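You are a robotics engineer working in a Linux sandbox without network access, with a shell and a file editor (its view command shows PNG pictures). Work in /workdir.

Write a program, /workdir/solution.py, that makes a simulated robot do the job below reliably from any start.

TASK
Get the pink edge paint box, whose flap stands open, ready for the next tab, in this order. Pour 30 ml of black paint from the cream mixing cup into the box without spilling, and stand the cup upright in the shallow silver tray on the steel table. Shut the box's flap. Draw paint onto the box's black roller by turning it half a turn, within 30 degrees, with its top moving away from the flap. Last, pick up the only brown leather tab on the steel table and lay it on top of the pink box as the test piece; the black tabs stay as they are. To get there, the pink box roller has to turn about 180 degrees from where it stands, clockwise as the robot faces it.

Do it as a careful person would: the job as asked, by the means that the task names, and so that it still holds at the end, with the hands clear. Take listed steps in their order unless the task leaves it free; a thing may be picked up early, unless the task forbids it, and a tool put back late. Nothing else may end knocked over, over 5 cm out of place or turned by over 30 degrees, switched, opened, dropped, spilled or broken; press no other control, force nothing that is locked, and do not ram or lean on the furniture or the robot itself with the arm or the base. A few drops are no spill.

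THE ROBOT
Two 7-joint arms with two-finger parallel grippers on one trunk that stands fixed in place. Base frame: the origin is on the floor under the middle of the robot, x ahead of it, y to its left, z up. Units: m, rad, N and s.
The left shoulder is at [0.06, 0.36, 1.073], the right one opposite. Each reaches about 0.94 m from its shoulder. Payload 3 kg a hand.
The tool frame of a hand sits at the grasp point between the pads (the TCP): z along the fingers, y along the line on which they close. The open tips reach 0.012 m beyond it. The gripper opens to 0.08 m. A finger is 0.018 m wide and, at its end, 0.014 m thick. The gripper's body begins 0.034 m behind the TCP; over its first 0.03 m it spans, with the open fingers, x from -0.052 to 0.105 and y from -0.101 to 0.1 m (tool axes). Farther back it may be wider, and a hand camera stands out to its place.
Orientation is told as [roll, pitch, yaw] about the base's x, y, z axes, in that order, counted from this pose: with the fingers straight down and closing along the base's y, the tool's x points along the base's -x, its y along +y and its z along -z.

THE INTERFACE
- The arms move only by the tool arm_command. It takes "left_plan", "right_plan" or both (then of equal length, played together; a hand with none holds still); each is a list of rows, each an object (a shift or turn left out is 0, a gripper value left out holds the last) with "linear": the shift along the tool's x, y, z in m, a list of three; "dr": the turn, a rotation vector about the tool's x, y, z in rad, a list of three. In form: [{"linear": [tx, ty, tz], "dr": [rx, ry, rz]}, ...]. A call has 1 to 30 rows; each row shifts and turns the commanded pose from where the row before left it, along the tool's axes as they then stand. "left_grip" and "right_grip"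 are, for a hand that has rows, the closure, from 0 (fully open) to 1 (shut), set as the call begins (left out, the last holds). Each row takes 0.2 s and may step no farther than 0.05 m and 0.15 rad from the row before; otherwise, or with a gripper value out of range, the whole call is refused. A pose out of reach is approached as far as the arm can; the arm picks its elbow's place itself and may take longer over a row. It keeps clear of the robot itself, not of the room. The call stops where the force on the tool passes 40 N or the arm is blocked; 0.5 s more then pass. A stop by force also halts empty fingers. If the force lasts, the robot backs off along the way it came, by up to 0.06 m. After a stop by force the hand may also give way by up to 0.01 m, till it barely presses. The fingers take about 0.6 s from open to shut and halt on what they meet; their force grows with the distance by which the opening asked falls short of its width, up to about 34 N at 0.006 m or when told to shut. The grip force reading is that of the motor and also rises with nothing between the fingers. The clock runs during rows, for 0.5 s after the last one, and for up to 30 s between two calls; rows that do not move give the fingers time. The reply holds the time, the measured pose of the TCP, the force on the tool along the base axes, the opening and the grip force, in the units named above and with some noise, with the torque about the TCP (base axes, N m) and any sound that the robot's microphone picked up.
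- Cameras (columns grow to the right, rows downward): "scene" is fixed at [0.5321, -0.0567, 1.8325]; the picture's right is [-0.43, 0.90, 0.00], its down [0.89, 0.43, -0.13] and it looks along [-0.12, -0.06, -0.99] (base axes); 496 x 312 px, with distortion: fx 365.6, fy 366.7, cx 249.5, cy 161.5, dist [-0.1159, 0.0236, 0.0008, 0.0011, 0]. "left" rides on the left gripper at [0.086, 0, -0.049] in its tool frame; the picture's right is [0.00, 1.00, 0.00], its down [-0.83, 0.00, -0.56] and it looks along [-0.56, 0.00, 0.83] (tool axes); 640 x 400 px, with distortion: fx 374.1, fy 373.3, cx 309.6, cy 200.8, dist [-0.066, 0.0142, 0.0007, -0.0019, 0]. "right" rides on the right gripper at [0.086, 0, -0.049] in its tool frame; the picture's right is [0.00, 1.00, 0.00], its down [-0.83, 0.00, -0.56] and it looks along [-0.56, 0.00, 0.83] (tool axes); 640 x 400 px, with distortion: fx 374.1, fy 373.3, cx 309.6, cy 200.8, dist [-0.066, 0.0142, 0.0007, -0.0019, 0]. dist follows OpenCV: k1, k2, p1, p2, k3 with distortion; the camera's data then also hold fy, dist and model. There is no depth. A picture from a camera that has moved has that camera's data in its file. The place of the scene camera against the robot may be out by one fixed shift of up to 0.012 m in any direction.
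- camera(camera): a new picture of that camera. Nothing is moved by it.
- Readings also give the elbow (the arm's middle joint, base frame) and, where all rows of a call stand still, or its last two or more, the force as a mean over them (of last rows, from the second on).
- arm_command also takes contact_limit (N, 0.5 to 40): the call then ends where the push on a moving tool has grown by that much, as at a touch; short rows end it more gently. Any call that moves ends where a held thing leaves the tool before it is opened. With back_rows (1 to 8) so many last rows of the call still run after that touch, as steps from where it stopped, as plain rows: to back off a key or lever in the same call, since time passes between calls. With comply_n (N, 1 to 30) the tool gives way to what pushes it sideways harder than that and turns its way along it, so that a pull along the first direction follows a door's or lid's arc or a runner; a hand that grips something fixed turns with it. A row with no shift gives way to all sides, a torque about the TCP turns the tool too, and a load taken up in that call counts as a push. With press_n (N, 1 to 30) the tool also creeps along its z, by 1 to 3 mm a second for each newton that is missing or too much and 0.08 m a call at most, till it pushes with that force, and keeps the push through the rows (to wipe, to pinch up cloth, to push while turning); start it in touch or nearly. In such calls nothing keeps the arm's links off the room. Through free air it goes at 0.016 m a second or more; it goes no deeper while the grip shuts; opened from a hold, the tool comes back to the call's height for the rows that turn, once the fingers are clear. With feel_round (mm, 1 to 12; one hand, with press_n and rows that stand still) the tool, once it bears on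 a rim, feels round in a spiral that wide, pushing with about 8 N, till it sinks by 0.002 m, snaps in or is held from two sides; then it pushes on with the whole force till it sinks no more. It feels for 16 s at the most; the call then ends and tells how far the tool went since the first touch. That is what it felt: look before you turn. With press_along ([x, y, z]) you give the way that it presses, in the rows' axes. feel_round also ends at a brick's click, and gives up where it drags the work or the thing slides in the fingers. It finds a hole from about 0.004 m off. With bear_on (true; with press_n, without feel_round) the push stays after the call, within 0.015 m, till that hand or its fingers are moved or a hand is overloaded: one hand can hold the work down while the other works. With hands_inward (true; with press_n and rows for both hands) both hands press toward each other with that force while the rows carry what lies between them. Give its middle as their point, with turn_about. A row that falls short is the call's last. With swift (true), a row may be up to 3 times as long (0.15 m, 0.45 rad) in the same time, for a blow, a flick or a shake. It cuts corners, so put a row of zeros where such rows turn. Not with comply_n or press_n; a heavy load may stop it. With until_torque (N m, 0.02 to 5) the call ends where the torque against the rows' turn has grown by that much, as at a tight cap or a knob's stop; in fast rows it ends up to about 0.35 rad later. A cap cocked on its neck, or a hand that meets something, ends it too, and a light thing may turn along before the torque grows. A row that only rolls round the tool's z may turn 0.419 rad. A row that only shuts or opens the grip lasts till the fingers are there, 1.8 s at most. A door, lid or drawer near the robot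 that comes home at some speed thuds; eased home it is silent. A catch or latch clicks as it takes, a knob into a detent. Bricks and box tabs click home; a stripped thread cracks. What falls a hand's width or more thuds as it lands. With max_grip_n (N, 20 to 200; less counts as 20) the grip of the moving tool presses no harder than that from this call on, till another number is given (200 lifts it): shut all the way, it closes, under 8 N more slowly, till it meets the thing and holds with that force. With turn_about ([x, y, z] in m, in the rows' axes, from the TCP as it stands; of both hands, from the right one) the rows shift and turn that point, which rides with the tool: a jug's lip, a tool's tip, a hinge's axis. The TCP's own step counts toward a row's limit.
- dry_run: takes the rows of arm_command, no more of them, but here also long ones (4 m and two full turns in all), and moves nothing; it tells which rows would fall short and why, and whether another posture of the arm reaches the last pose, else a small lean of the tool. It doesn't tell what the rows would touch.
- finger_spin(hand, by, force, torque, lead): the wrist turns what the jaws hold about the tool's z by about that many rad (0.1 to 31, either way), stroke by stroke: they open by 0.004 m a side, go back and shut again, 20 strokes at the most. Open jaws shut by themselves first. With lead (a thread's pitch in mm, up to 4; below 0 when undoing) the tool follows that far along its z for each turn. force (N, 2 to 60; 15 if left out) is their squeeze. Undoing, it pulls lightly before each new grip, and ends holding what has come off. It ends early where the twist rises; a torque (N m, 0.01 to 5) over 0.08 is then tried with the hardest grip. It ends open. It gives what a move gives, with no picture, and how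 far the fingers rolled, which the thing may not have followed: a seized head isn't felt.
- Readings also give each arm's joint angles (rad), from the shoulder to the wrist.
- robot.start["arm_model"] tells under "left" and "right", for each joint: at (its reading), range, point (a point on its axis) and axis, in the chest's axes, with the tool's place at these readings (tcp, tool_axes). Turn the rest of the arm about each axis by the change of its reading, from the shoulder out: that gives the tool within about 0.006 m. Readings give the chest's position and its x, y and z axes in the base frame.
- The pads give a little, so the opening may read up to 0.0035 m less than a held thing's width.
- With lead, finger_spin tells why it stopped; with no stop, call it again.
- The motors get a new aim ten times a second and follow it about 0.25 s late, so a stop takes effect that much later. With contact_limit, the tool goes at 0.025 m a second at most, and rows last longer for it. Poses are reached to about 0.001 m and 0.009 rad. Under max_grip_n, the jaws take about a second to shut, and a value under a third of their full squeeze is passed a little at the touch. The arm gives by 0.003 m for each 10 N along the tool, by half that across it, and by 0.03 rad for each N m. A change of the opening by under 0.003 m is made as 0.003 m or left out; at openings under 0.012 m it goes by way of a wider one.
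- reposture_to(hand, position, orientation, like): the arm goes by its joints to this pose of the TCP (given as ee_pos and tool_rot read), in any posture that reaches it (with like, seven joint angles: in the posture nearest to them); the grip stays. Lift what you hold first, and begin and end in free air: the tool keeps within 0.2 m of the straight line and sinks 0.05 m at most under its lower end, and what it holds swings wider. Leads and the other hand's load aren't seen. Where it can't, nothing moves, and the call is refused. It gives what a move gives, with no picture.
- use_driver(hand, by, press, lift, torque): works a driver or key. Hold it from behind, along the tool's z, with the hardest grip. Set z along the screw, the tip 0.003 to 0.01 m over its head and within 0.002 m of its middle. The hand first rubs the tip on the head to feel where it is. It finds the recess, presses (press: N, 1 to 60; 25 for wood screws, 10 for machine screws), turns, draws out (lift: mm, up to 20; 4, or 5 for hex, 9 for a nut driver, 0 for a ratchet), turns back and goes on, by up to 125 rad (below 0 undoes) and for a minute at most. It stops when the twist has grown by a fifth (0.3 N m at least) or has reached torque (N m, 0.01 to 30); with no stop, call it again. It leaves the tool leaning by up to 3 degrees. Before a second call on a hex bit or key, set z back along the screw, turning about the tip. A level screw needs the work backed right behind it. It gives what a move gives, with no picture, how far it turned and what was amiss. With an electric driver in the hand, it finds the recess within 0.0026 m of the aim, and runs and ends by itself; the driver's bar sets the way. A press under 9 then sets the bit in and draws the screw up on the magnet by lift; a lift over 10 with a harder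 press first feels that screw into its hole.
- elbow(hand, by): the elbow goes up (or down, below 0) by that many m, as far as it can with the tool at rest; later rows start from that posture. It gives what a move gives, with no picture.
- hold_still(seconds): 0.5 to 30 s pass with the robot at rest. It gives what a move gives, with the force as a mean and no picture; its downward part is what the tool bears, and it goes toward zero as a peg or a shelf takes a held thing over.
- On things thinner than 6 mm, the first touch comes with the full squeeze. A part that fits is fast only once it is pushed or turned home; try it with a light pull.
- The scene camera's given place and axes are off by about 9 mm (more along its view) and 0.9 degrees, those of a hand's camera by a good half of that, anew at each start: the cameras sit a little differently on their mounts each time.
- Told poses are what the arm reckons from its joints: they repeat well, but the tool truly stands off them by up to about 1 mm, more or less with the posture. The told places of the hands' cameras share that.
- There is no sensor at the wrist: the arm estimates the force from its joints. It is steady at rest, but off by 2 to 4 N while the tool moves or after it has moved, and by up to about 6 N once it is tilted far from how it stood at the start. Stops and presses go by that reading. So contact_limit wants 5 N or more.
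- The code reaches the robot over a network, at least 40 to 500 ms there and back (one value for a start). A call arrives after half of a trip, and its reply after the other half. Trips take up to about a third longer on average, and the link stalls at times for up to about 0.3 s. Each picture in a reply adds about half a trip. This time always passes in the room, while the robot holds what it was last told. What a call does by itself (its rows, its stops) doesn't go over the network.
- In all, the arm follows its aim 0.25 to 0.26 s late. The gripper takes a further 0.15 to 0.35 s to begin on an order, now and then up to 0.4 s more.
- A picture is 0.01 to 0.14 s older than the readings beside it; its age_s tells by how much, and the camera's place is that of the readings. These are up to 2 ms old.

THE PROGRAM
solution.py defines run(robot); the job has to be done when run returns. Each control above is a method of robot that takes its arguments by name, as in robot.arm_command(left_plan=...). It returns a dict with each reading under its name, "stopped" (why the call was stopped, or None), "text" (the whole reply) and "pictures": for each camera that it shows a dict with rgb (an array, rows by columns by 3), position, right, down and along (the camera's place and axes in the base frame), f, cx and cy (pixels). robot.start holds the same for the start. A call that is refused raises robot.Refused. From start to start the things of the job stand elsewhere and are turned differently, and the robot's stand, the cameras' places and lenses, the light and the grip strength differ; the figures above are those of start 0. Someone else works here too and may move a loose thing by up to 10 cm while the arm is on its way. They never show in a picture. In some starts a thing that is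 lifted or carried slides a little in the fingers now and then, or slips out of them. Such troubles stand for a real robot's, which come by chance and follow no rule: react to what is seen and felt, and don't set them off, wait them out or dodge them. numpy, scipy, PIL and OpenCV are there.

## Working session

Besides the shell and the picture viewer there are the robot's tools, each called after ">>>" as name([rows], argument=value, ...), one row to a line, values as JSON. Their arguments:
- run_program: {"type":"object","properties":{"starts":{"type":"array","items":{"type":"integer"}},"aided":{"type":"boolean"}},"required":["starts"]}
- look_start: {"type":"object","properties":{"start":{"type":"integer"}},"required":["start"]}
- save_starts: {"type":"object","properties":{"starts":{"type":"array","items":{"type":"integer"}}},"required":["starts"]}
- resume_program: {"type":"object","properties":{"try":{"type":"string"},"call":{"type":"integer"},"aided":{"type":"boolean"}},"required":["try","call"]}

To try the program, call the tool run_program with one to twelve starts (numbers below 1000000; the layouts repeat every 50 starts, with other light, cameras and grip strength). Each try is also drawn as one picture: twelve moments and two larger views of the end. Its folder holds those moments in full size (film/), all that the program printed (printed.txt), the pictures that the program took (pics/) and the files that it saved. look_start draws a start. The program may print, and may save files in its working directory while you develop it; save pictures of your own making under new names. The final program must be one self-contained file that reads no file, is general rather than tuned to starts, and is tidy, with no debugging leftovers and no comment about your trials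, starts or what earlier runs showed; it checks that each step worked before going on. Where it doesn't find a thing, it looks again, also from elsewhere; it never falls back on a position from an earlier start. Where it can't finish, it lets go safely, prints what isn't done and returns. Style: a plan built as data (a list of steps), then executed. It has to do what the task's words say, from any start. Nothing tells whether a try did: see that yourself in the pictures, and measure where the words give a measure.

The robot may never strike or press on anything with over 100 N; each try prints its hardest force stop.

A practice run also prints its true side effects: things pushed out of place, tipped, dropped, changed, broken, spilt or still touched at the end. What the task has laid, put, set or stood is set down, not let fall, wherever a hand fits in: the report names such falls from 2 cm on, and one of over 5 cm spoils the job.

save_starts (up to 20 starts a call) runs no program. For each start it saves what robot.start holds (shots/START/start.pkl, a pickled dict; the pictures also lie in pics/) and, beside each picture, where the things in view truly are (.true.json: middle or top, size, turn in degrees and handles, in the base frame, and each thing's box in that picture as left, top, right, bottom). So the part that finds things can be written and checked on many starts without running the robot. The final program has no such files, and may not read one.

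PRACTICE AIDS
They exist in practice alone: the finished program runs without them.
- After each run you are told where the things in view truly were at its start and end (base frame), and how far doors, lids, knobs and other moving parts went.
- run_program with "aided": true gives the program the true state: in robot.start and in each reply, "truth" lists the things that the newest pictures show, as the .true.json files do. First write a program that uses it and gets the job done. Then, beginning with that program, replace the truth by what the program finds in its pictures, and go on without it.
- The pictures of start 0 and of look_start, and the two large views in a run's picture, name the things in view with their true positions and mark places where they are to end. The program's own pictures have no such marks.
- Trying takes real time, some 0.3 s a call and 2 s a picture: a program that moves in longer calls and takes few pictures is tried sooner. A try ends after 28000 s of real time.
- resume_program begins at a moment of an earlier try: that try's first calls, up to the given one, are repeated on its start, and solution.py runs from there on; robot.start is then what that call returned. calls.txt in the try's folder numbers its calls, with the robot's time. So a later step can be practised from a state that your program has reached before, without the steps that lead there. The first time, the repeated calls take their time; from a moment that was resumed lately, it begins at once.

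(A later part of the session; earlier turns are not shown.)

```bash
cd /workdir && wc -l src/*.py && cat src/10_head.py && cat src/70_tab.py
```

```text
   72 src/10_head.py
  116 src/20_cam.py
  145 src/30_box.py
  122 src/35_cup.py
   52 src/40_things.py
  133 src/50_arm.py
  426 src/60_job.py
  275 src/70_tab.py
   49 src/90_run.py
 1390 total
"""Ready the edge paint box: pour, stand the cup in the tray, shut the flap, turn the roller, lay the tab."""
import itertools
import math
from dataclasses import dataclass, replace

import cv2
import numpy as np
from scipy.ndimage import gaussian_filter, gaussian_filter1d, map_coordinates
from scipy.optimize import brentq, least_squares
from scipy.spatial.transform import Rotation

UP = np.array([0.0, 0.0, 1.0])

# The robot. Lengths are in m and named angles in degrees.
FINGERS_DOWN = np.diag([-1.0, 1.0, -1.0])
SHOULDER = {"left": np.array([0.06, 0.36, 1.073]), "right": np.array([0.06, -0.36, 1.073])}
CAMERA_AT = np.array([0.086, 0.0, -0.049])
CAMERA_ALONG = np.array([-0.5623, 0.0, 0.827])
HAND_LENGTH, WRIST_OFFSET = 0.21, 0.088
EASY_STRETCH = (0.24, 0.68)
TIP = 0.012
HALF_FINGER = 0.009
FULL_OPENING = 0.08
TOUCH = 5.0
MOUNT_DOUBT = np.array([0.004, 0.004, 0.008, 0.01, 0.01, 0.01])

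# The sizes of the things. On the box, u runs along the hinge and v from the roller to the fill opening.
TABLE = 0.75
BOX_TOP = 0.808
HINGE = np.array([0.0, 0.011, 0.001])
FLAP_OPEN = 115.0
ROLLER_V = -0.030
ROLLER_RADIUS = 0.0187
CUP_HEIGHT = 0.09
CUP_RADIUS = 0.036
CUP_WALL = 0.0015
CUP_FLOOR = 0.002
CUP_TAPER = 0.008 / CUP_HEIGHT
TRAY_SIZE = (0.18, 0.13)
TRAY_RIM = TABLE + 0.016
TAB_SIZE = (0.031, 0.016)
TAB_THICKNESS = 0.002

# The job.
DOSE = 30.0
ROLLER_TURN = 180.0


class Trouble(Exception):
    """A step did not work."""


def turn(vector):
    return Rotation.from_rotvec(vector).as_matrix()


def heading(degrees):
    return np.array([math.cos(math.radians(degrees)), math.sin(math.radians(degrees)), 0.0])


def bearing(vector):
    return math.degrees(math.atan2(vector[1], vector[0]))


def wrap(degrees, period=360.0):
    return (degrees + period / 2) % period - period / 2


def hand_axes(azimuth, lean):
    """Tool axes with the hand's camera toward `azimuth` and the fingers leaning that way by `lean`."""
    return turn(UP * math.radians(azimuth - 180)) @ FINGERS_DOWN @ turn([0, math.radians(lean), 0])

# ---------------------------------------------------------------- the tab

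TAB_V = 0.027
TAB_OPEN, TAB_PINCH = 0.042, 0.025
TAB_AHEAD = 0.004
FORK_PLAY = 11.0
FIRM_SEAT, LEVEL_SEAT = 0.0024, 0.003
CARRY_HEIGHT = TABLE + 0.04
LEAST_REACH = 0.26
OUT_OF_THE_WAY = np.array([0.33, 0.72, 1.15])


def look_for_tab(job):
    arm = job.left
    sweep = [job.box.top + [ahead, aside, 0] for ahead, aside in ((0.08, 0.36), (0.08, 0.12), (0.3, 0.36), (0.3, 0.12))]
    for place in ([job.tab.middle] if job.tab else []) + sweep:
        middle = np.array([max(place[0], 0.36), place[1], TABLE + TAB_THICKNESS])
        arm.rise_to(0.9)
        arm.roam(arm.viewpoint(middle, 0.4, 170, 30))
        tabs = brown_tabs(arm.look(), middle, 0.35, 0.001)
        if tabs:
            return tabs[0]
    raise Trouble("the brown tab is not to be seen")


def reach_to(place):
    return np.linalg.norm((place - SHOULDER["left"])[:2])


def sight_tab(job):
    """Measure the tab from close by, following it if it has been moved. Returns the picture."""
    arm = job.left
    for _ in range(4):
        tab = job.tab or look_for_tab(job)
        arm.rise_to(tab.middle[2] + 0.08)
        azimuths = tab_azimuths(job, tab) if reach_to(tab.middle) > LEAST_REACH else []
        arm.roam(arm.viewpoint(tab.middle, 0.2, azimuths[0] if azimuths else 180.0, 20))
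        view = arm.look()
        seen = brown_tabs(view, tab.middle, 0.12)
        job.tab = seen[0] if seen else look_for_tab(job)
        if seen and np.linalg.norm(job.tab.middle - tab.middle) < 0.02:
            #DBG
            LOG(f"  tab {job.tab.middle.round(4)} {job.tab.yaw:.0f} {TRUE(job, 'leather tab', job.tab.middle)}")
            #END
            return view
    raise Trouble("the tab does not stay in its place")


def tab_lies_higher(job, view):
    """Whether a second, steeper picture shows the tab higher than was thought, as on the rag. If so, that is noted."""
    arm = job.left
    arm.roam(arm.viewpoint(job.tab.middle, 0.25, arm.azimuth, -10))
    steep = arm.look()
    for tab in brown_tabs(steep, job.tab.middle, 0.06)[:1]:
        rays = np.c_[job.tab.middle - view.position, steep.position - tab.middle]
        place = view.position + rays[:, 0] * np.linalg.lstsq(rays, steep.position - view.position, rcond=None)[0][0]
        #DBG
        LOG(f"  free? {place.round(4)} {TRUE(job, 'leather tab', place)}")
        #END
        if 0.004 < place[2] - job.tab.middle[2] < 0.03:
            job.tab = replace(job.tab, middle=place)
            return True
    return False


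def beside_box(job, place, azimuth):
    """Whether the gripper's body keeps off the box, with the fingertips on the table there."""
    body = place + block((-0.062, 0.11), (-0.106, 0.106), [0.0]) @ hand_axes(azimuth, 0.0).T
    box = job.box.place(block((-0.056, 0.056), (-0.066, 0.066), [0.0]))
    return cv2.intersectConvexConvex(*(cv2.convexHull(np.float32(1000 * p[:, :2])) for p in (body, box)))[0] <= 0


def tab_azimuths(job, tab, twist=0.0):
    """The azimuths, the best first, at which the fingers close on the tab's two ends, or twisted from there."""
    easy = bearing(tab.middle - SHOULDER["left"]) + 135
    swings = sorted((wrap(tab.yaw + side + twist - easy) for side in (90, -90)), key=abs)
    return [easy + swing for swing in swings if abs(swing) < 145 and beside_box(job, tab.middle, easy + swing)]


def push_tab_ahead(job):
    """With the right hand, push a tab that lies too near the left shoulder to where that hand can stand over it."""
    def poses(*offsets):
        return [(job.tab.middle + TIP * UP + offset, 360.0, 0.0) for offset in offsets]

    arm, way, behind = job.right, LEAST_REACH + 0.025 - reach_to(job.tab.middle), -0.03
    job.left.rise_to(0.95)
    job.left.roam((OUT_OF_THE_WAY, 200.0, 0.0))
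    try:
        arm.reach(*poses([0.1, -0.12, 0.15], [0.04, 0, 0.025], [behind, 0, 0.025]), opening=0.004)
        if not arm.go(*poses([behind, 0, 0.003]), contact_limit=TOUCH + 2):
            arm.lower_to_touch(arm.aim[2] - 0.009, speed=0.004)
        arm.go((arm.aim + [way + 0.013, 0, 0.0003], 360.0, 0.0), contact_limit=2 * TOUCH)
        arm.go((arm.aim + [-0.004, 0, 0.002], 360.0, 0.0), arm.raised(0.025), speed=0.04)
    finally:
        arm.go(*poses([0.1, -0.12, 0.15]))
        watch_box(job, arm)
    job.tab = replace(job.tab, middle=job.tab.middle + [way, 0, 0])
    #DBG
    LOG(f"  free pushed {TRUE(job, 'leather tab', job.tab.middle)}")
    #END
    park(job.left)


def stand_round_tab(job, twist=0.0, opening=TAB_OPEN, ahead=TAB_AHEAD):
    """Lower the open fingers on both sides of the tab. Returns whether they got down to it; if not, they rise again."""
    arm, middle = job.left, job.tab.middle
    for azimuth in tab_azimuths(job, job.tab, twist)[:1]:
        over = (middle - ahead * heading(azimuth) + (TIP + 0.075) * UP, azimuth, 0.0)
        arm.reach(over, opening=opening)
        if not arm.go(arm.raised(-0.072), contact_limit=TOUCH + 2):
            arm.lower_to_touch(middle[2] + TIP - 0.006, speed=0.004)
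        if arm.aim[2] - TIP < middle[2] + (0.002 if middle[2] > TABLE + 0.005 else -0.0007):
            return True
        #DBG
        LOG(f"  free blocked {azimuth:.0f} twist {twist} at {arm.aim[2] - TIP:.4f}")
        #END
        arm.go(over)
    return False


def turn_tab_clear(job):
    """Feel for a way in which the fingers have room, and turn the tab's ends there. Returns whether there is one."""
    arm = job.left
    twist = next((twist for twist in (45, -45, 90, 22, -22, 68, -68) if stand_round_tab(job, twist)), None)
    if twist is None:
        return False
    arm.go(arm.raised(0.075))
    if not stand_round_tab(job, 90, TAB_SIZE[1] + 0.009, 0.0):
        return False
    place, azimuth, lean = arm.raised(0.0003)
    swings = np.linspace(0, twist + math.copysign(FORK_PLAY, twist), 6)
    free = all(beside_box(job, place, azimuth + swing) for swing in swings)
    if free:
        arm.go(*[(place, azimuth, lean)] * 4, opening=TAB_SIZE[1] + 0.003)
        arm.go((place, azimuth + swings[-1], lean), spin=20)
        arm.wait(0.6, opening=TAB_SIZE[1] + 0.007)
        job.tab = replace(job.tab, yaw=job.tab.yaw + twist)
    arm.go(arm.raised(0.02), speed=0.04)
    #DBG
    LOG(f"  free turned by {twist} {TRUE(job, 'leather tab', job.tab.middle)}")
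    #END
    return free


def straddle_tab(job):
    """Find the tab and stand the fingertips at its two ends, making room for them if need be."""
    for _ in range(5):
        view = sight_tab(job)
        if reach_to(job.tab.middle) < LEAST_REACH:
            push_tab_ahead(job)
        elif stand_round_tab(job) or stand_round_tab(job, ahead=-0.005):
            return
        elif not tab_lies_higher(job, view) and not turn_tab_clear(job):
            break
    job.tab = None
    raise Trouble("the fingers find no room round the tab")


def tab_ends(job):
    """The heights over the fingertips of the tab's two ends, as told by its edge that faces the hand's camera."""
    arm = job.left
    view, axes = arm.look(), hand_axes(arm.azimuth, 0.0)
    warmth = (view.rgb[..., 0] - view.rgb[..., 2]) / (view.rgb.sum(-1) + 30)
    heights, sides = np.arange(-0.005, 0.011, 0.0001), np.linspace(0.003, 0.007, 12)
    edges = block([TAB_SIZE[1] / 2], np.r_[-sides, sides], TIP - heights) @ axes.T
    pixels = view.project(arm.measured()[0] + job.tab_ahead * heading(arm.azimuth) + edges)
    profiles = map_coordinates(warmth, pixels.T[::-1], order=1, mode="nearest").reshape(2, len(sides), -1).mean(1)
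    halves = heights[gaussian_filter1d(profiles, 13, order=1, mode="nearest").argmax(1)]
    return halves.mean() + (halves - halves.mean()) * TAB_SIZE[0] / 2 / sides.mean()


def holds_tab(job):
    return abs(job.left.read("opening") - TAB_SIZE[0]) < 0.003


def pinch_tab(job, least_seat, most_slant):
    """Pinch the tab and lift it a little, anew while it hangs askew or at the very tips. Returns whether it holds."""
    arm = job.left
    place, azimuth, lean = arm.raised(0.0001)
    job.tab_ahead = (job.tab.middle - place) @ heading(azimuth)
    for aside in (0.0, 0.001, -0.001, 0.0):
        arm.go((place + aside * heading(azimuth + 90), azimuth, lean))
        lying = np.clip(tab_ends(job).mean(), -0.001, 0.0015)
        arm.wait(1.0, opening=TAB_PINCH, max_grip_n=200)
        arm.go(arm.raised(0.011), speed=0.03)
        if not holds_tab(job):
            #DBG
            LOG(f"  pinch aside {aside} MISSED opening {arm.read('opening')} {TRUE(job, 'leather tab', arm.measured()[0] - TIP * UP)}")
            #END
            break
        ends = tab_ends(job) - lying
        #DBG
        LOG(f"  pinch tips {place[2] - TIP:.4f} aside {aside} lying {1000 * lying:.1f} ends {np.sort(1000 * ends).round(1)} opening {arm.read('opening')} {TRUE(job, 'leather tab', arm.measured()[0] - TIP * UP)}")
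        #END
        if ends.min() > least_seat and np.ptp(ends) < most_slant:
            return True
        arm.lower_to_touch(place[2] + 0.0007)
        arm.wait(0.6, opening=TAB_OPEN)
    arm.wait(0.6, opening=TAB_OPEN)
    return False


def pick_up_tab(job):
    for demands in [(FIRM_SEAT, LEVEL_SEAT)] * 6 + [(FIRM_SEAT / 2, LEVEL_SEAT)] * 2 + [(-math.inf, math.inf)]:
        straddle_tab(job)
        if pinch_tab(job, *demands):
            return
    raise Trouble("the tab cannot be taken")


def set_tab_down(job, z):
    """Lower the held tab until the fingers meet a top at the height z, and let go of it."""
    arm = job.left
    if not arm.lower_to_touch(z + TIP - 0.005, speed=0.004):
        raise Trouble("nothing was met under the tab")
    #DBG
    LOG(f"  laying at {arm.aim.round(4)} opening {arm.read('opening')}")
    #END
    arm.go(arm.raised(0.0005))
    arm.wait(0.8, opening=TAB_OPEN)
    arm.go(arm.raised(0.015), speed=0.04)


def lay_tab(job):
    def over(v, z):
        place, azimuth, lean = fingertips(job, arm, v, z, 90.0)
        return place - job.tab_ahead * heading(azimuth), azimuth, lean

    arm = job.left
    if not holds_tab(job):
        pick_up_tab(job)
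    if box_shift(job, job.right, 0.006) == math.inf:
        hover_over_box(job, arm, TAB_V, 90.0, speed=0.12)
    else:
        lifted = arm.raised(max(0.0, CARRY_HEIGHT + TIP - arm.aim[2]))
        arm.reach(lifted, over(0.18, 0.012), over(TAB_V, 0.012), speed=0.22, spin=42)
    #DBG
    arm.look()
    LOG(f"  carried {TRUE(job, 'leather tab', arm.measured()[0] - TIP * UP)}")
    #END
    arm.reach(over(TAB_V, 0.005), speed=0.06)
    if holds_tab(job):
        set_tab_down(job, BOX_TOP)
    arm.go(over(TAB_V - 0.02, 0.08), speed=0.1)
    tabs = brown_tabs(arm.look(), job.box.at(0, TAB_V, TAB_THICKNESS), 0.05)
    #DBG
    LOG(f"  laid {tabs and TRUE(job, 'leather tab', tabs[0].middle)}")
    #END
    if not tabs:
        raise Trouble("the tab is not seen on the box")
    park(arm)


def let_go(job):
    """Put back what the hands hold, and take them clear."""
    def cup():
        job.right.rise_to(0.95, speed=0.08)
        job.right.go(carrying(job, job.cup_stood.rim + 0.11 * UP, CUP_AZIMUTH), speed=0.1, spin=10)
        set_cup_down(job, job.cup_stood.foot, CUP_AZIMUTH)

    def tab():
        azimuth = (tab_azimuths(job, job.tab) or [job.left.azimuth])[0]
        job.left.rise_to(BOX_TOP + 0.04)
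        job.left.go(*[(job.tab.middle + above * UP, azimuth, 0.0) for above in (0.09, 0.03)], speed=0.1)
        set_tab_down(job, TABLE)

    for needed, action in ((holds_cup(job), cup), (job.tab and holds_tab(job), tab),
                           (True, lambda: park(job.right)), (True, lambda: park(job.left))):
        try:
            if needed:
                action()
        except (Trouble, job.robot.Refused) as trouble:
            print(f"Trying to let go: {trouble}.")
```

```bash
cd /workdir && cat src/50_arm.py src/60_job.py src/90_run.py
```

```text
# ---------------------------------------------------------------- arms

class Arm:
    """One arm. A pose is (TCP position, azimuth, lean), as in hand_axes; the azimuth does not wrap."""

    def __init__(self, robot, side):
        self.robot, self.side = robot, side
        self.reading = robot.start
        self.mount = np.zeros(6)
        self.aim, self.aim_axes = self.measured()
        self.azimuth, self.lean = 180.0, 0.0
        self.take_angles()

    def read(self, name):
        return self.reading[f"{self.side}_{name}"]

    def measured(self):
        turned = Rotation.from_euler("xyz", self.read("tool_rot")).as_matrix()
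        return np.array(self.read("ee_pos")), turned @ FINGERS_DOWN

    def take_angles(self):
        ahead = np.cross(UP, self.aim_axes[:, 1])
        self.azimuth += wrap(bearing(ahead) - self.azimuth)
        self.lean = math.degrees(math.atan2(self.aim_axes[:, 2] @ ahead, -self.aim_axes[2, 2]))

    @property
    def pose(self):
        return self.aim.copy(), self.azimuth, self.lean

    def rows(self, poses, speed, spin):
        """Rows from the commanded pose through `poses`, at most `speed` m/s and `spin` degrees/s."""
        rows, place, axes, before = [], self.aim, self.aim_axes, self.pose
        for pose in poses:
            swing = math.hypot(pose[1] - before[1], pose[2] - before[2])
            count = max(1, math.ceil(5 * max(np.linalg.norm(pose[0] - before[0]) / speed, swing / spin)))
            for share in np.arange(1, count + 1) / count:
                to, azimuth, lean = (a + share * (b - a) for a, b in zip(before, pose))
                to_axes = hand_axes(azimuth, lean)
                rows.append({"linear": (axes.T @ (to - place)).tolist(),
                             "dr": Rotation.from_matrix(axes.T @ to_axes).as_rotvec().tolist()})
                place, axes = to, to_axes
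            before = pose
        return rows

    def go(self, *poses, speed=0.2, spin=35.0, opening=None, **options):
        """Move through the poses; returns why the move was stopped, or None."""
        rows = self.rows(poses, speed, spin)
        if opening is not None:
            options[f"{self.side}_grip"] = 1 - opening / FULL_OPENING
        calls = math.ceil(len(rows) / 30)
        for part in np.array_split(np.arange(len(rows)), calls):
            self.reading = self.robot.arm_command(**{f"{self.side}_plan": [rows[i] for i in part]}, **options)
            if self.reading["stopped"]:
                break
        goal, self.azimuth, self.lean = poses[-1]
        goal_axes = hand_axes(self.azimuth, self.lean)
        place, axes = self.measured()
        twist = Rotation.from_matrix(goal_axes.T @ axes).as_rotvec()
        near = np.linalg.norm(place - goal) < 0.006 and np.linalg.norm(twist) < 0.03
        self.arrived = near and not self.reading["stopped"]
        #DBG
        LOG(f"{self.side[0]} t={self.reading['time']} {goal.round(4)} az {self.azimuth:.0f} ln {self.lean:.1f} err {(1000*(place-goal)).round(1)} {np.degrees(np.linalg.norm(twist)):.1f} F {self.read('contact_force')} op {self.read('opening')} q {np.round(self.read('joint angles'),2)} {'' if self.arrived else 'MISS ' + str(self.reading['stopped'])[:90]}")
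        #END
        trust = 0.4 if self.arrived else 1.0
        self.aim, self.aim_axes = goal + trust * (place - goal), goal_axes @ turn(trust * twist)
        if not self.arrived:
            self.take_angles()
        return self.reading["stopped"]

    def reach(self, *poses, **options):
        """Move through the poses, and insist on arriving."""
        stopped = self.go(*poses, **options)
        if not self.arrived and not stopped:
            stopped = self.go(poses[-1], **options)
        if not self.arrived:
            raise Trouble(f"the {self.side} hand did not get there ({stopped or 'out of reach'})")

    def raised(self, by):
        return self.aim + by * UP, self.azimuth, self.lean

    def rise_to(self, z, **options):
        if self.aim[2] < z:
            self.go(self.raised(z - self.aim[2]), **options)

    def wait(self, seconds, **options):
        self.go(*[self.pose] * round(5 * seconds), **options)

    def lower_to_touch(self, z, speed=0.015):
        """Go down, to z at the most. Returns the height at which something was met, or None."""
        met = self.go(self.raised(z - self.aim[2]), speed=speed, contact_limit=TOUCH)
        return self.measured()[0][2] if met else None

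    def viewpoint(self, target, distance, azimuth, lean, aside=0.0):
        """The pose from which the hand's camera looks from that far at `target`, or `aside` of it."""
        return target - hand_axes(azimuth, lean) @ (CAMERA_ALONG * distance + CAMERA_AT - [0, aside, 0]), azimuth, lean

    def stretch(self, pose):
        """The way from the shoulder to the wrist at a pose."""
        along = hand_axes(*pose[1:])[:, 2]
        way = pose[0] - HAND_LENGTH * along - SHOULDER[self.side]
        sideways = way - along * (way @ along)
        return way - WRIST_OFFSET * sideways / np.linalg.norm(sideways)

    def roam(self, pose):
        """Take the empty hand through free air to a pose, or as near as the arm gets with ease."""
        way = self.stretch(pose)
        length = np.linalg.norm(way)
        outwards = (np.clip(length, *EASY_STRETCH) - length) * length / (way[:2] @ way[:2])
        pose = (pose[0] + outwards * way * [1, 1, 0], *pose[1:])
        if not self.go(pose) and not self.arrived:
            self.unwind(pose)

    def unwind(self, pose):
        """Go by the joints, in an easy posture, to over a pose, and down to it."""
        place, azimuth, lean = np.array([*pose[0][:2], max(pose[0][2], 1.05)]), *pose[1:]
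        turned = Rotation.from_matrix(hand_axes(azimuth, lean) @ FINGERS_DOWN).as_euler("xyz")
        swing = bearing(place - SHOULDER[self.side])
        like = [math.radians(abs(swing)), 0.0, 0.0, 2.0, 0.0, 1.2, 0.0]
        #DBG
        LOG("  UNWIND")
        #END
        self.reading = self.robot.reposture_to(hand=self.side, position=place.tolist(), orientation=turned.tolist(),
                                               like=like)
        self.aim, self.aim_axes = self.measured()
        self.azimuth = azimuth
        self.take_angles()
        self.go(pose)

    def look(self):
        return View(self.robot.camera(camera=self.side)["pictures"][self.side], self.mount)


# ---------------------------------------------------------------- finding things

PARK = {"left": np.array([0.45, 0.33, 1.12]), "right": np.array([0.45, -0.45, 1.12])}
WORKPLACE = np.array([0.62, 0.0, TABLE])
SWEEP = [np.array([x, y, TABLE]) for x, y in ((0.45, -0.18), (0.65, -0.18), (0.85, -0.18), (0.65, 0.1), (0.45, 0.1))]
# Views of the box, as (distance, azimuth, lean, aside), that together also tell how the camera sits on the hand.
BOX_VIEWS = {"left": [(0.30, 180, 20, 0.08), (0.20, 165, 10, 0.0), (0.25, 90, 10, 0.06), (0.24, 15, 15, -0.04)],
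             "right": [(0.30, 180, 30, 0.08), (0.20, 200, 20, 0.0), (0.25, 270, 15, 0.06), (0.26, 350, -10, 0.04)]}
CUP_AZIMUTH, CUP_LEAN = 350.0, 35.0


class Job:
    """The arms, and what is known so far."""

    def __init__(self, robot):
        self.robot = robot
        self.left, self.right = Arm(robot, "left"), Arm(robot, "right")
        self.box = self.tray = self.tab = self.cup_in_hand = self.cup_stood = self.full = None
        self.rolled = self.tab_ahead = 0.0
        self.overview = View(robot.start["pictures"]["scene"])

    def scene(self):
        return View(self.robot.camera(camera="scene")["pictures"]["scene"])


def park(arm):
    arm.rise_to(0.95)
    arm.roam((PARK[arm.side], arm.azimuth, 0.0))


def watch_box(job, arm):
    """Put a hand where it sees the box and is out of the other arm's way."""
    arm.rise_to(0.95)
    arm.roam(arm.viewpoint(job.box.top, 0.55, 75 if arm.side == "left" else 285, -15))


def survey_box(job, arm):
    """Find the box and measure it from several sides, together with the mount of this arm's camera."""
    first, *others = BOX_VIEWS[arm.side]
    rough = job.box.top if job.box else pink_place(job.scene())
    flap = job.box.flap if job.box else FLAP_OPEN
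    for place in ([] if rough is None else [rough]) + [p + (BOX_TOP - TABLE) * UP for p in SWEEP]:
        arm.roam(arm.viewpoint(place, *first))
        views = [arm.look()]
        seen = pink_place(views[0])
        if seen is not None and np.linalg.norm(seen - place) > 0.04:
            arm.roam(arm.viewpoint(seen, *first))
            views = [arm.look()]
        box = spot_box(views[0], flap)
        if box:
            break
    else:
        raise Trouble("the pink box is not to be seen")
    for other in others:
        arm.roam(arm.viewpoint(box.top, *other))
        views.append(arm.look())
    job.box, mount, fitting = fit_box(views, box, arm.mount, calibrate=True)
    #DBG
    LOG(f"  box {job.box.top.round(4)} {job.box.yaw:.1f} mount {(1000 * mount).round(1)} fit {fitting:.2f} {TRUE(job, 'edge paint box', job.box.top)}")
    #END
    if fitting < 0.7:
        raise Trouble("the views of the box do not agree")
    arm.mount = mount


def box_shift(job, arm, least=0.0):
    """Look at the box again. Returns how far it has shifted, without end if unseen; less than `least` is not noted."""
    view = arm.look()
    box, _, fitting = fit_box([view], job.box, arm.mount)
    if fitting < 0.6:
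        spotted = spot_box(view, job.box.flap)
        if spotted:
            box, _, fitting = fit_box([view], spotted, arm.mount)
    #DBG
    LOG(f"  box again {box.top.round(4)} {box.yaw:.1f} fit {fitting:.2f} {TRUE(job, 'edge paint box', box.top)}")
    #END
    if fitting < 0.6:
        return math.inf
    shift = max(np.linalg.norm(box.at(0, v) - job.box.at(0, v)) for v in (-0.04, 0.04))
    if shift >= least:
        job.box = box
    return shift


def fingertips(job, arm, v, z, twist=0.0):
    """The pose with the fingertips at that spot of the box, closing across its hinge or twisted from there."""
    easy = 130.0 if arm.side == "left" else 290.0
    return job.box.at(0, v, z + TIP), easy + wrap(job.box.yaw + twist - easy, 180), 0.0


def hover_over_box(job, arm, v, twist=0.0, **options):
    """Bring the fingers over that spot of the box, following the box if it has been moved."""
    arm.rise_to(BOX_TOP + 0.08)
    for height in (0.07, 0.2, 0.07, 0.2, 0.07):
        arm.reach(fingertips(job, arm, v, height, twist), **options)
        if box_shift(job, arm) < 0.01 and height < 0.1:
            return
    raise Trouble("the box is not to be found again")


def survey_left(job):
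    park(job.right)
    survey_box(job, job.left)
    park(job.left)


def survey_right(job):
    survey_box(job, job.right)


# ---------------------------------------------------------------- the cup and the paint

# The paint clings to the lip, so the cup has to tilt this much farther than its shape alone would ask.
EXTRA_TILT = 1.9
# The last ml are poured in timed dips: how far past the onset, what a dip gives, and what each row of rest adds.
DIP_TILT, DIP_DOSE, ROW_DOSE = 4.0, 2.0, 0.6


def look_for_cup(job, arm, first):
    def places():
        yield from first
        park(arm)
        yield from rough_cups(job.scene(), WORKPLACE, 0.45, 0.003)
        yield from SWEEP

    for place in places():
        rim = np.array([place[0], place[1], TABLE + CUP_HEIGHT])
        if not 0.3 < np.linalg.norm(rim[:2] - SHOULDER["right"][:2]) < 0.95 or rim[1] > 0.1:
            continue
        arm.rise_to(0.95)
        arm.roam(arm.viewpoint(rim, 0.28, CUP_AZIMUTH, 15))
        cup = standing_cup(arm.look(), rim, 0.15)
        if cup:
            return cup
    raise Trouble("the cup is not to be seen")


def cup_grasp(cup, above=0.0):
    """The pose with the pads on both sides of the cup, just under its rim."""
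    return cup.rim + (above - 0.013) * UP - 0.002 * hand_axes(CUP_AZIMUTH, CUP_LEAN)[:, 2], CUP_AZIMUTH, CUP_LEAN


def held_cup(job, pose=None):
    """The cup in the right hand, with that hand as it stands or at this pose."""
    place, axes = job.right.measured() if pose is None else (pose[0], hand_axes(*pose[1:]))
    return replace(job.cup_in_hand, rim=place + axes @ job.cup_in_hand.rim, axis=axes @ job.cup_in_hand.axis)


def note_held(job, cup):
    place, axes = job.right.measured()
    job.cup_in_hand = replace(cup, rim=axes.T @ (cup.rim - place), axis=axes.T @ cup.axis)


def holds_cup(job):
    return job.cup_in_hand is not None and job.right.read("opening") > 0.05


def measure_paint(job):
    """Look into the held cup, which is upright: note how it sits in the hand, and return the ml in it."""
    if not holds_cup(job):
        raise Trouble("the cup has slipped out of the hand")
    for reaches in ((14, 9, 6, 4, 4), (30, 20, 12, 7, 4, 4), (45, 30, 18, 10, 6, 4, 4)):
        cup = fit_cup(job.right.look(), held_cup(job), (0.005, 0.003, 0.05, 0.02), reaches)
        if cup:
            note_held(job, cup)
            #DBG
            LOG(f"  held {(1000 * job.cup_in_hand.rim).round(1)} lean {upright_lean(job):.2f} side {np.degrees(job.cup_in_hand.axis[1]):.2f} depth {1000 * cup.depth:.2f} ml {millilitres(cup.depth):.2f} {TRUE(job, 'mixing cup', cup.rim - cup.axis * .045)}")
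            #END
            return millilitres(cup.depth)
        job.right.wait(1.0)
    raise Trouble("the paint in the cup cannot be measured")


def upright_lean(job):
    return math.degrees(math.atan2(job.cup_in_hand.axis[0], -job.cup_in_hand.axis[2]))


def carrying(job, rim, azimuth, tilt=0.0):
    """The pose that has the middle of the held cup's rim there, with the cup tilted forward by `tilt`."""
    lean = upright_lean(job) - tilt
    return rim - hand_axes(azimuth, lean) @ job.cup_in_hand.rim, azimuth, lean


def pouring(job, lip, tilt):
    """The pose that has the held cup's lip there, tilted along the box's hinge."""
    azimuth = 360 + wrap(job.box.yaw, 180)
    forward = heading(azimuth) * math.cos(math.radians(tilt)) - UP * math.sin(math.radians(tilt))
    return carrying(job, lip - CUP_RADIUS * forward, azimuth, tilt)


def pick_up_cup(job):
    arm = job.right
    if holds_cup(job):
        return
    job.cup_in_hand = None
    places = [job.cup_stood.rim] if job.cup_stood else rough_cups(job.overview, WORKPLACE, 0.45, 0.003)
    cup = look_for_cup(job, arm, places)
    for _ in range(5):
        job.cup_stood = cup
        arm.reach(cup_grasp(cup, 0.06), opening=FULL_OPENING, max_grip_n=200)
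        seen = standing_cup(arm.look(), cup.rim, 0.04)
        #DBG
        LOG(f"  cup {cup.rim.round(4)} {TRUE(job, 'mixing cup', cup.rim)} hover {seen and TRUE(job, 'mixing cup', seen.rim)}")
        #END
        if seen and np.linalg.norm(seen.rim - cup.rim) < 0.01:
            break
        cup = seen or look_for_cup(job, arm, [cup.rim])
    else:
        raise Trouble("the cup does not stay in its place")
    job.cup_stood = cup = seen
    arm.reach(cup_grasp(cup, 0.035))
    blocked = arm.go(cup_grasp(cup), contact_limit=TOUCH + 2)
    between = not blocked and fit_cup(arm.look(), cup, (0.005, 0.003, 0.01, 0.001), (14, 9, 6, 4))
    if between and np.linalg.norm((between.rim - cup.rim)[:2]) < 0.004:
        arm.wait(1.6, opening=0.0)
    if not 0.055 < arm.read("opening") < 0.075:
        arm.wait(1.0, opening=FULL_OPENING)
        arm.go(cup_grasp(cup, 0.08), speed=0.1)
        raise Trouble("the cup was not between the fingers")
    note_held(job, replace(between, squash=0.05))
    arm.reach(arm.raised(0.02), arm.raised(0.11), speed=0.08)
    measure_paint(job)


def dosing(volume, missing):
    """The tilts, row by row, that pour most of what is missing from a cup that holds `volume` ml."""
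    onset = tilt_to_keep(volume)
    if missing > 10:
        tilt, rising, resting = tilt_to_keep(volume - missing + 5) + EXTRA_TILT, 18, 27
    else:
        tilt, rising, resting = onset + DIP_TILT, 7, int(np.clip(round((missing - DIP_DOSE) / ROW_DOSE), 0, 7))
    return np.r_[np.linspace(onset - 4, tilt, rising + 1), [tilt] * resting, np.linspace(tilt, onset - 4, 6)[1:]]


def tip_cup(job, tilts):
    """Take the cup through these tilts over the fill opening, and bring it back upright."""
    def lip(ahead=0.0, above=0.0):
        return job.box.at(-0.012, 0.037, 0.047) + ahead * heading(wrap(job.box.yaw, 180)) + above * UP

    arm, start = job.right, job.right.pose
    dry = min(tilts[0] - 8, 50.0)
    for _ in range(4):
        arm.reach(pouring(job, lip(0.12, 0.11), min(dry, 35.0)), pouring(job, lip(0.05, 0.08), dry), speed=0.1, spin=18)
        if box_shift(job, job.left, 0.006) < 0.006:
            break
    else:
        raise Trouble("the box does not stay in its place")
    arm.reach(pouring(job, lip(0.0, 0.03), dry), pouring(job, lip(0.0, 0.008), dry + 3), speed=0.06, spin=10)
    arm.reach(pouring(job, lip(), tilts[0]), speed=0.03, spin=8)
    arm.go(*[pouring(job, lip(), tilt) for tilt in tilts[1:]], pouring(job, lip(0.0, 0.008), dry + 3), spin=12)
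    arm.go(*[pouring(job, lip(0.0, 0.008), dry + 3)] * 3, spin=12)
    arm.reach(pouring(job, lip(0.0, 0.03), dry), pouring(job, lip(0.05, 0.08), dry),
              pouring(job, lip(0.12, 0.11), min(dry, 35.0)), start, speed=0.1, spin=18)


def pour(job):
    pick_up_cup(job)
    watch_box(job, job.left)
    arm = job.right
    arm.rise_to(BOX_TOP + 0.12, speed=0.08)
    rim = job.box.top + [0.0, 0.0, 0.14] + max(0.16, 0.52 - job.box.top[0]) * heading(0)
    arm.reach(carrying(job, rim, CUP_AZIMUTH), speed=0.1, spin=10)
    arm.wait(1.0)
    left = measure_paint(job)
    if job.full is None:
        job.full = left
    for _ in range(7):
        missing = DOSE - (job.full - left)
        if missing < 0.6 * DIP_DOSE:
            break
        tip_cup(job, dosing(left, missing))
        arm.wait(3.0)
        left = measure_paint(job)
        #DBG
        LOG(f"  poured {job.full - left:.2f} of {job.full:.1f}, missed {missing:.2f}")
        #END
    print(f"Poured {job.full - left:.1f} ml.")
    if abs(job.full - left - DOSE) > 4:
        raise Trouble(f"{job.full - left:.0f} ml went into the box")


def hidden_by_cup(job, view):
    """Mask of what the held cup and the fingers cover in the right hand's picture."""
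    mask = np.zeros(view.rgb.shape[:2], np.uint8)
    rim = held_cup(job).outlines(view)[0]
    cv2.fillConvexPoly(mask, cv2.convexHull((rim + 12 * outward(rim)).astype(np.int32)), 1)
    return mask


def look_for_tray(job, first):
    def places():
        yield from (tray.middle for tray in first)
        yield from (tray.middle for tray in rough_trays(job.scene(), WORKPLACE, 0.45, 0.003))
        yield from SWEEP[1:3]

    arm = job.right
    for place in places():
        if not 0.55 < np.linalg.norm(place[:2] - SHOULDER["right"][:2]) < 1.0:
            continue
        arm.go(carrying(job, np.array([place[0], place[1], TABLE + 0.3]) - 0.14 * heading(CUP_AZIMUTH), CUP_AZIMUTH),
               speed=0.12, spin=10)
        view = arm.look()
        trays = rough_trays(view, place, 0.12, 0.002, hidden=hidden_by_cup(job, view))
        if trays:
            return trays[0]
    raise Trouble("the tray is not to be seen")


def in_tray(tray, place):
    """A place in the tray's own axes."""
    return (turn(UP * math.radians(tray.yaw)).T @ (place - tray.middle))[:2]


def set_cup_down(job, foot, azimuth):
    """Lower the held cup until it stands at `foot`, and let go of it."""
    arm = job.right
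    arm.reach(carrying(job, foot + (CUP_HEIGHT + 0.022) * UP, azimuth), speed=0.08, spin=10)
    for _ in range(2):
        met = arm.lower_to_touch(arm.aim[2] - (held_cup(job).foot[2] - foot[2]) - 0.008, speed=0.01)
        #DBG
        LOG(f"  foot {held_cup(job).foot.round(4)} met {met} {TRUE(job, 'mixing cup', held_cup(job).rim - held_cup(job).axis * .045)}")
        #END
        if met and held_cup(job).foot[2] < foot[2] + 0.006:
            break
    else:
        arm.go(arm.raised(0.05), speed=0.08)
        raise Trouble("the cup did not come to stand at the right height")
    job.cup_stood, job.cup_in_hand = held_cup(job), None
    arm.wait(1.2, opening=FULL_OPENING)
    arm.go(arm.raised(0.035), speed=0.05)
    arm.go(arm.raised(0.04), speed=0.1)


def stand_cup_in_tray(job):
    pick_up_cup(job)
    arm = job.right
    for _ in range(4):
        job.tray = look_for_tray(job, [job.tray] if job.tray else rough_trays(job.overview, WORKPLACE, 0.45, 0.003))
        #DBG
        LOG(f"  tray {TRUE(job, 'drying tray', job.tray.middle)}")
        #END
        nearer = np.clip(0.1 * in_tray(job.tray, SHOULDER["right"]), [-0.025, -0.012], [0.025, 0.012])
        foot = job.tray.middle + turn(UP * math.radians(job.tray.yaw)) @ [*nearer, TABLE + 0.001 - TRAY_RIM]
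        arm.reach(carrying(job, foot + (CUP_HEIGHT + 0.06) * UP, 360.0), speed=0.12, spin=10)
        measure_paint(job)
        view = arm.look()
        shape = outline(np.array(TRAY_SIZE) - 0.003, 0.012, job.tray.yaw)
        score = match_outlines(view, job.tray.middle, 0.006, 0.001, [shape], hidden_by_cup(job, view))[0][0]
        #DBG
        LOG(f"  tray still {score:.2f}")
        #END
        if score > 0.2:
            break
    else:
        raise Trouble("the tray does not stay in its place")
    set_cup_down(job, foot, 360.0)
    arm.roam(arm.viewpoint(job.tray.middle, 0.3, CUP_AZIMUTH, 25))
    view = arm.look()
    cup, trays = standing_cup(view, job.cup_stood.rim, 0.03), rough_trays(view, job.tray.middle, 0.05, 0.002, 0.5)
    if not cup or not trays or (np.abs(in_tray(trays[0], cup.foot)) > np.array(TRAY_SIZE) / 2 - 0.03).any():
        raise Trouble("the cup is not seen standing in the tray")
    watch_box(job, arm)


# ---------------------------------------------------------------- the flap and the roller

# The closed fingers' way, as (v, z) of their tips, from behind the open flap to just over the shut one.
FLAP_WAY = [(-0.04, 0.035), (0.015, 0.035), (0.025, 0.03), (0.035, 0.02), (0.043, 0.01)]
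ROLLER_STROKES = 4
ROLLER_PRESS = 0.0015


def flap_covers_opening(job, view):
    spots = job.box.place([(u, v, 0.0) for u in np.linspace(-0.03, 0.03, 9) for v in np.linspace(0.02, 0.052, 7)])
    columns, rows = np.clip(view.project(spots).round().astype(int), 0, np.array(view.rgb.shape[1::-1]) - 1).T
    rgb = view.rgb[rows, columns]
    return (pinkness(rgb) > 0.12 * rgb[:, 0] + 6).mean() > 0.7


def shut_flap(job):
    arm = job.left
    hover_over_box(job, arm, FLAP_WAY[0][0], opening=0.0, max_grip_n=20)
    arm.reach(*[fingertips(job, arm, v, z) for v, z in FLAP_WAY], speed=0.04)
    for _ in range(2):
        met = arm.lower_to_touch(BOX_TOP + TIP - 0.005, speed=0.01)
        shut = met and met < BOX_TOP + TIP + 0.003
        if shut:
            break
    arm.go(arm.raised(0.03), fingertips(job, arm, 0.02, 0.1), speed=0.1)
    #DBG
    LOG(f"  flap met {met} {TRUE(job, 'pink paint box flap')}")
    #END
    if not shut or not flap_covers_opening(job, arm.look()):
        raise Trouble("the flap is not shut")
    job.box = replace(job.box, flap=0.0)


def turn_roller(job):
    """Stroke the roller's top away from the flap with the closed fingers."""
    arm, top = job.left, 0.005
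    hover_over_box(job, arm, ROLLER_V, opening=0.0)
    stroke = math.radians(ROLLER_TURN) * ROLLER_RADIUS / ROLLER_STROKES
    for _ in range(ROLLER_STROKES + 3):
        length = min(stroke, math.radians(ROLLER_TURN - job.rolled) * ROLLER_RADIUS)
        if length < 0.003:
            break
        arm.reach(fingertips(job, arm, ROLLER_V + length / 2, top + 0.008), speed=0.08)
        met = arm.lower_to_touch(BOX_TOP + TIP + top - 0.004, speed=0.01)
        if met and met < BOX_TOP + TIP + top + 0.003:
            arm.go(arm.raised(-ROLLER_PRESS), speed=0.005)
            start = arm.measured()[0]
            #DBG
            LOG(f"  pressed {start[2] - met:.4f} {arm.read('contact_force')}")
            #END
            arm.go((arm.aim + job.box.at(0, -length) - job.box.top, arm.azimuth, 0.0), speed=0.015)
            job.rolled += math.degrees((start - arm.measured()[0]) @ heading(job.box.yaw + 90) / ROLLER_RADIUS)
        arm.go(arm.raised(0.009), speed=0.03)
        #DBG
        LOG(f"  roller met {met} rolled {job.rolled:.1f} {TRUE(job, 'pink box roller')}")
        #END
    arm.go(fingertips(job, arm, 0.0, 0.1), speed=0.1)
    if box_shift(job, arm) > 0.02 or abs(job.rolled - ROLLER_TURN) > 15:
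        raise Trouble("the roller has not followed the fingers")
    print(f"Turned the roller by {job.rolled:.0f} degrees.")


# ---------------------------------------------------------------- the plan

PLAN = [
    ("find the box with the left hand's camera", survey_left, 3),
    ("find the box with the right hand's camera", survey_right, 3),
    ("pick up the cup", pick_up_cup, 4),
    ("pour 30 ml into the box", pour, 2),
    ("stand the cup in the tray", stand_cup_in_tray, 3),
    ("shut the flap", shut_flap, 3),
    ("turn the roller half a turn", turn_roller, 2),
    ("lay the brown tab on the box", lay_tab, 5),
]


def run(robot):
    job = Job(robot)
    for number, (title, step, tries) in enumerate(PLAN):
        for _ in range(tries):
            try:
                #DBG
                LOG("STEP", title)
                #END
                step(job)
                break
            except (Trouble, robot.Refused) as trouble:
                print(f"Trying to {title}: {trouble}.")
        else:
            let_go(job)
            print("Not done: " + "; ".join(title for title, _, _ in PLAN[number:]) + ".")
            return
    print("Done.")
#DBG


def TRUE(job, name, place=None):
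    readings = sorted([job.left.reading, job.right.reading], key=lambda r: r["time"])
    things = [t for t in readings[-1].get("truth") or [] if t["name"] == name]
    if not things:
        return ""
    if place is None:
        return f"TRUE {things[0].get('now')}"
    t = min(things, key=lambda t: np.linalg.norm(np.array(t["centre"]) - place))
    return f"TRUE err {(1000 * (place - t['centre'])).round(1)} yaw {t.get('yaw')} tilt {t.get('tilt')}"


def LOG(*words):
    with open("log.txt", "a") as f:
        print(*words, file=f)
#END
```

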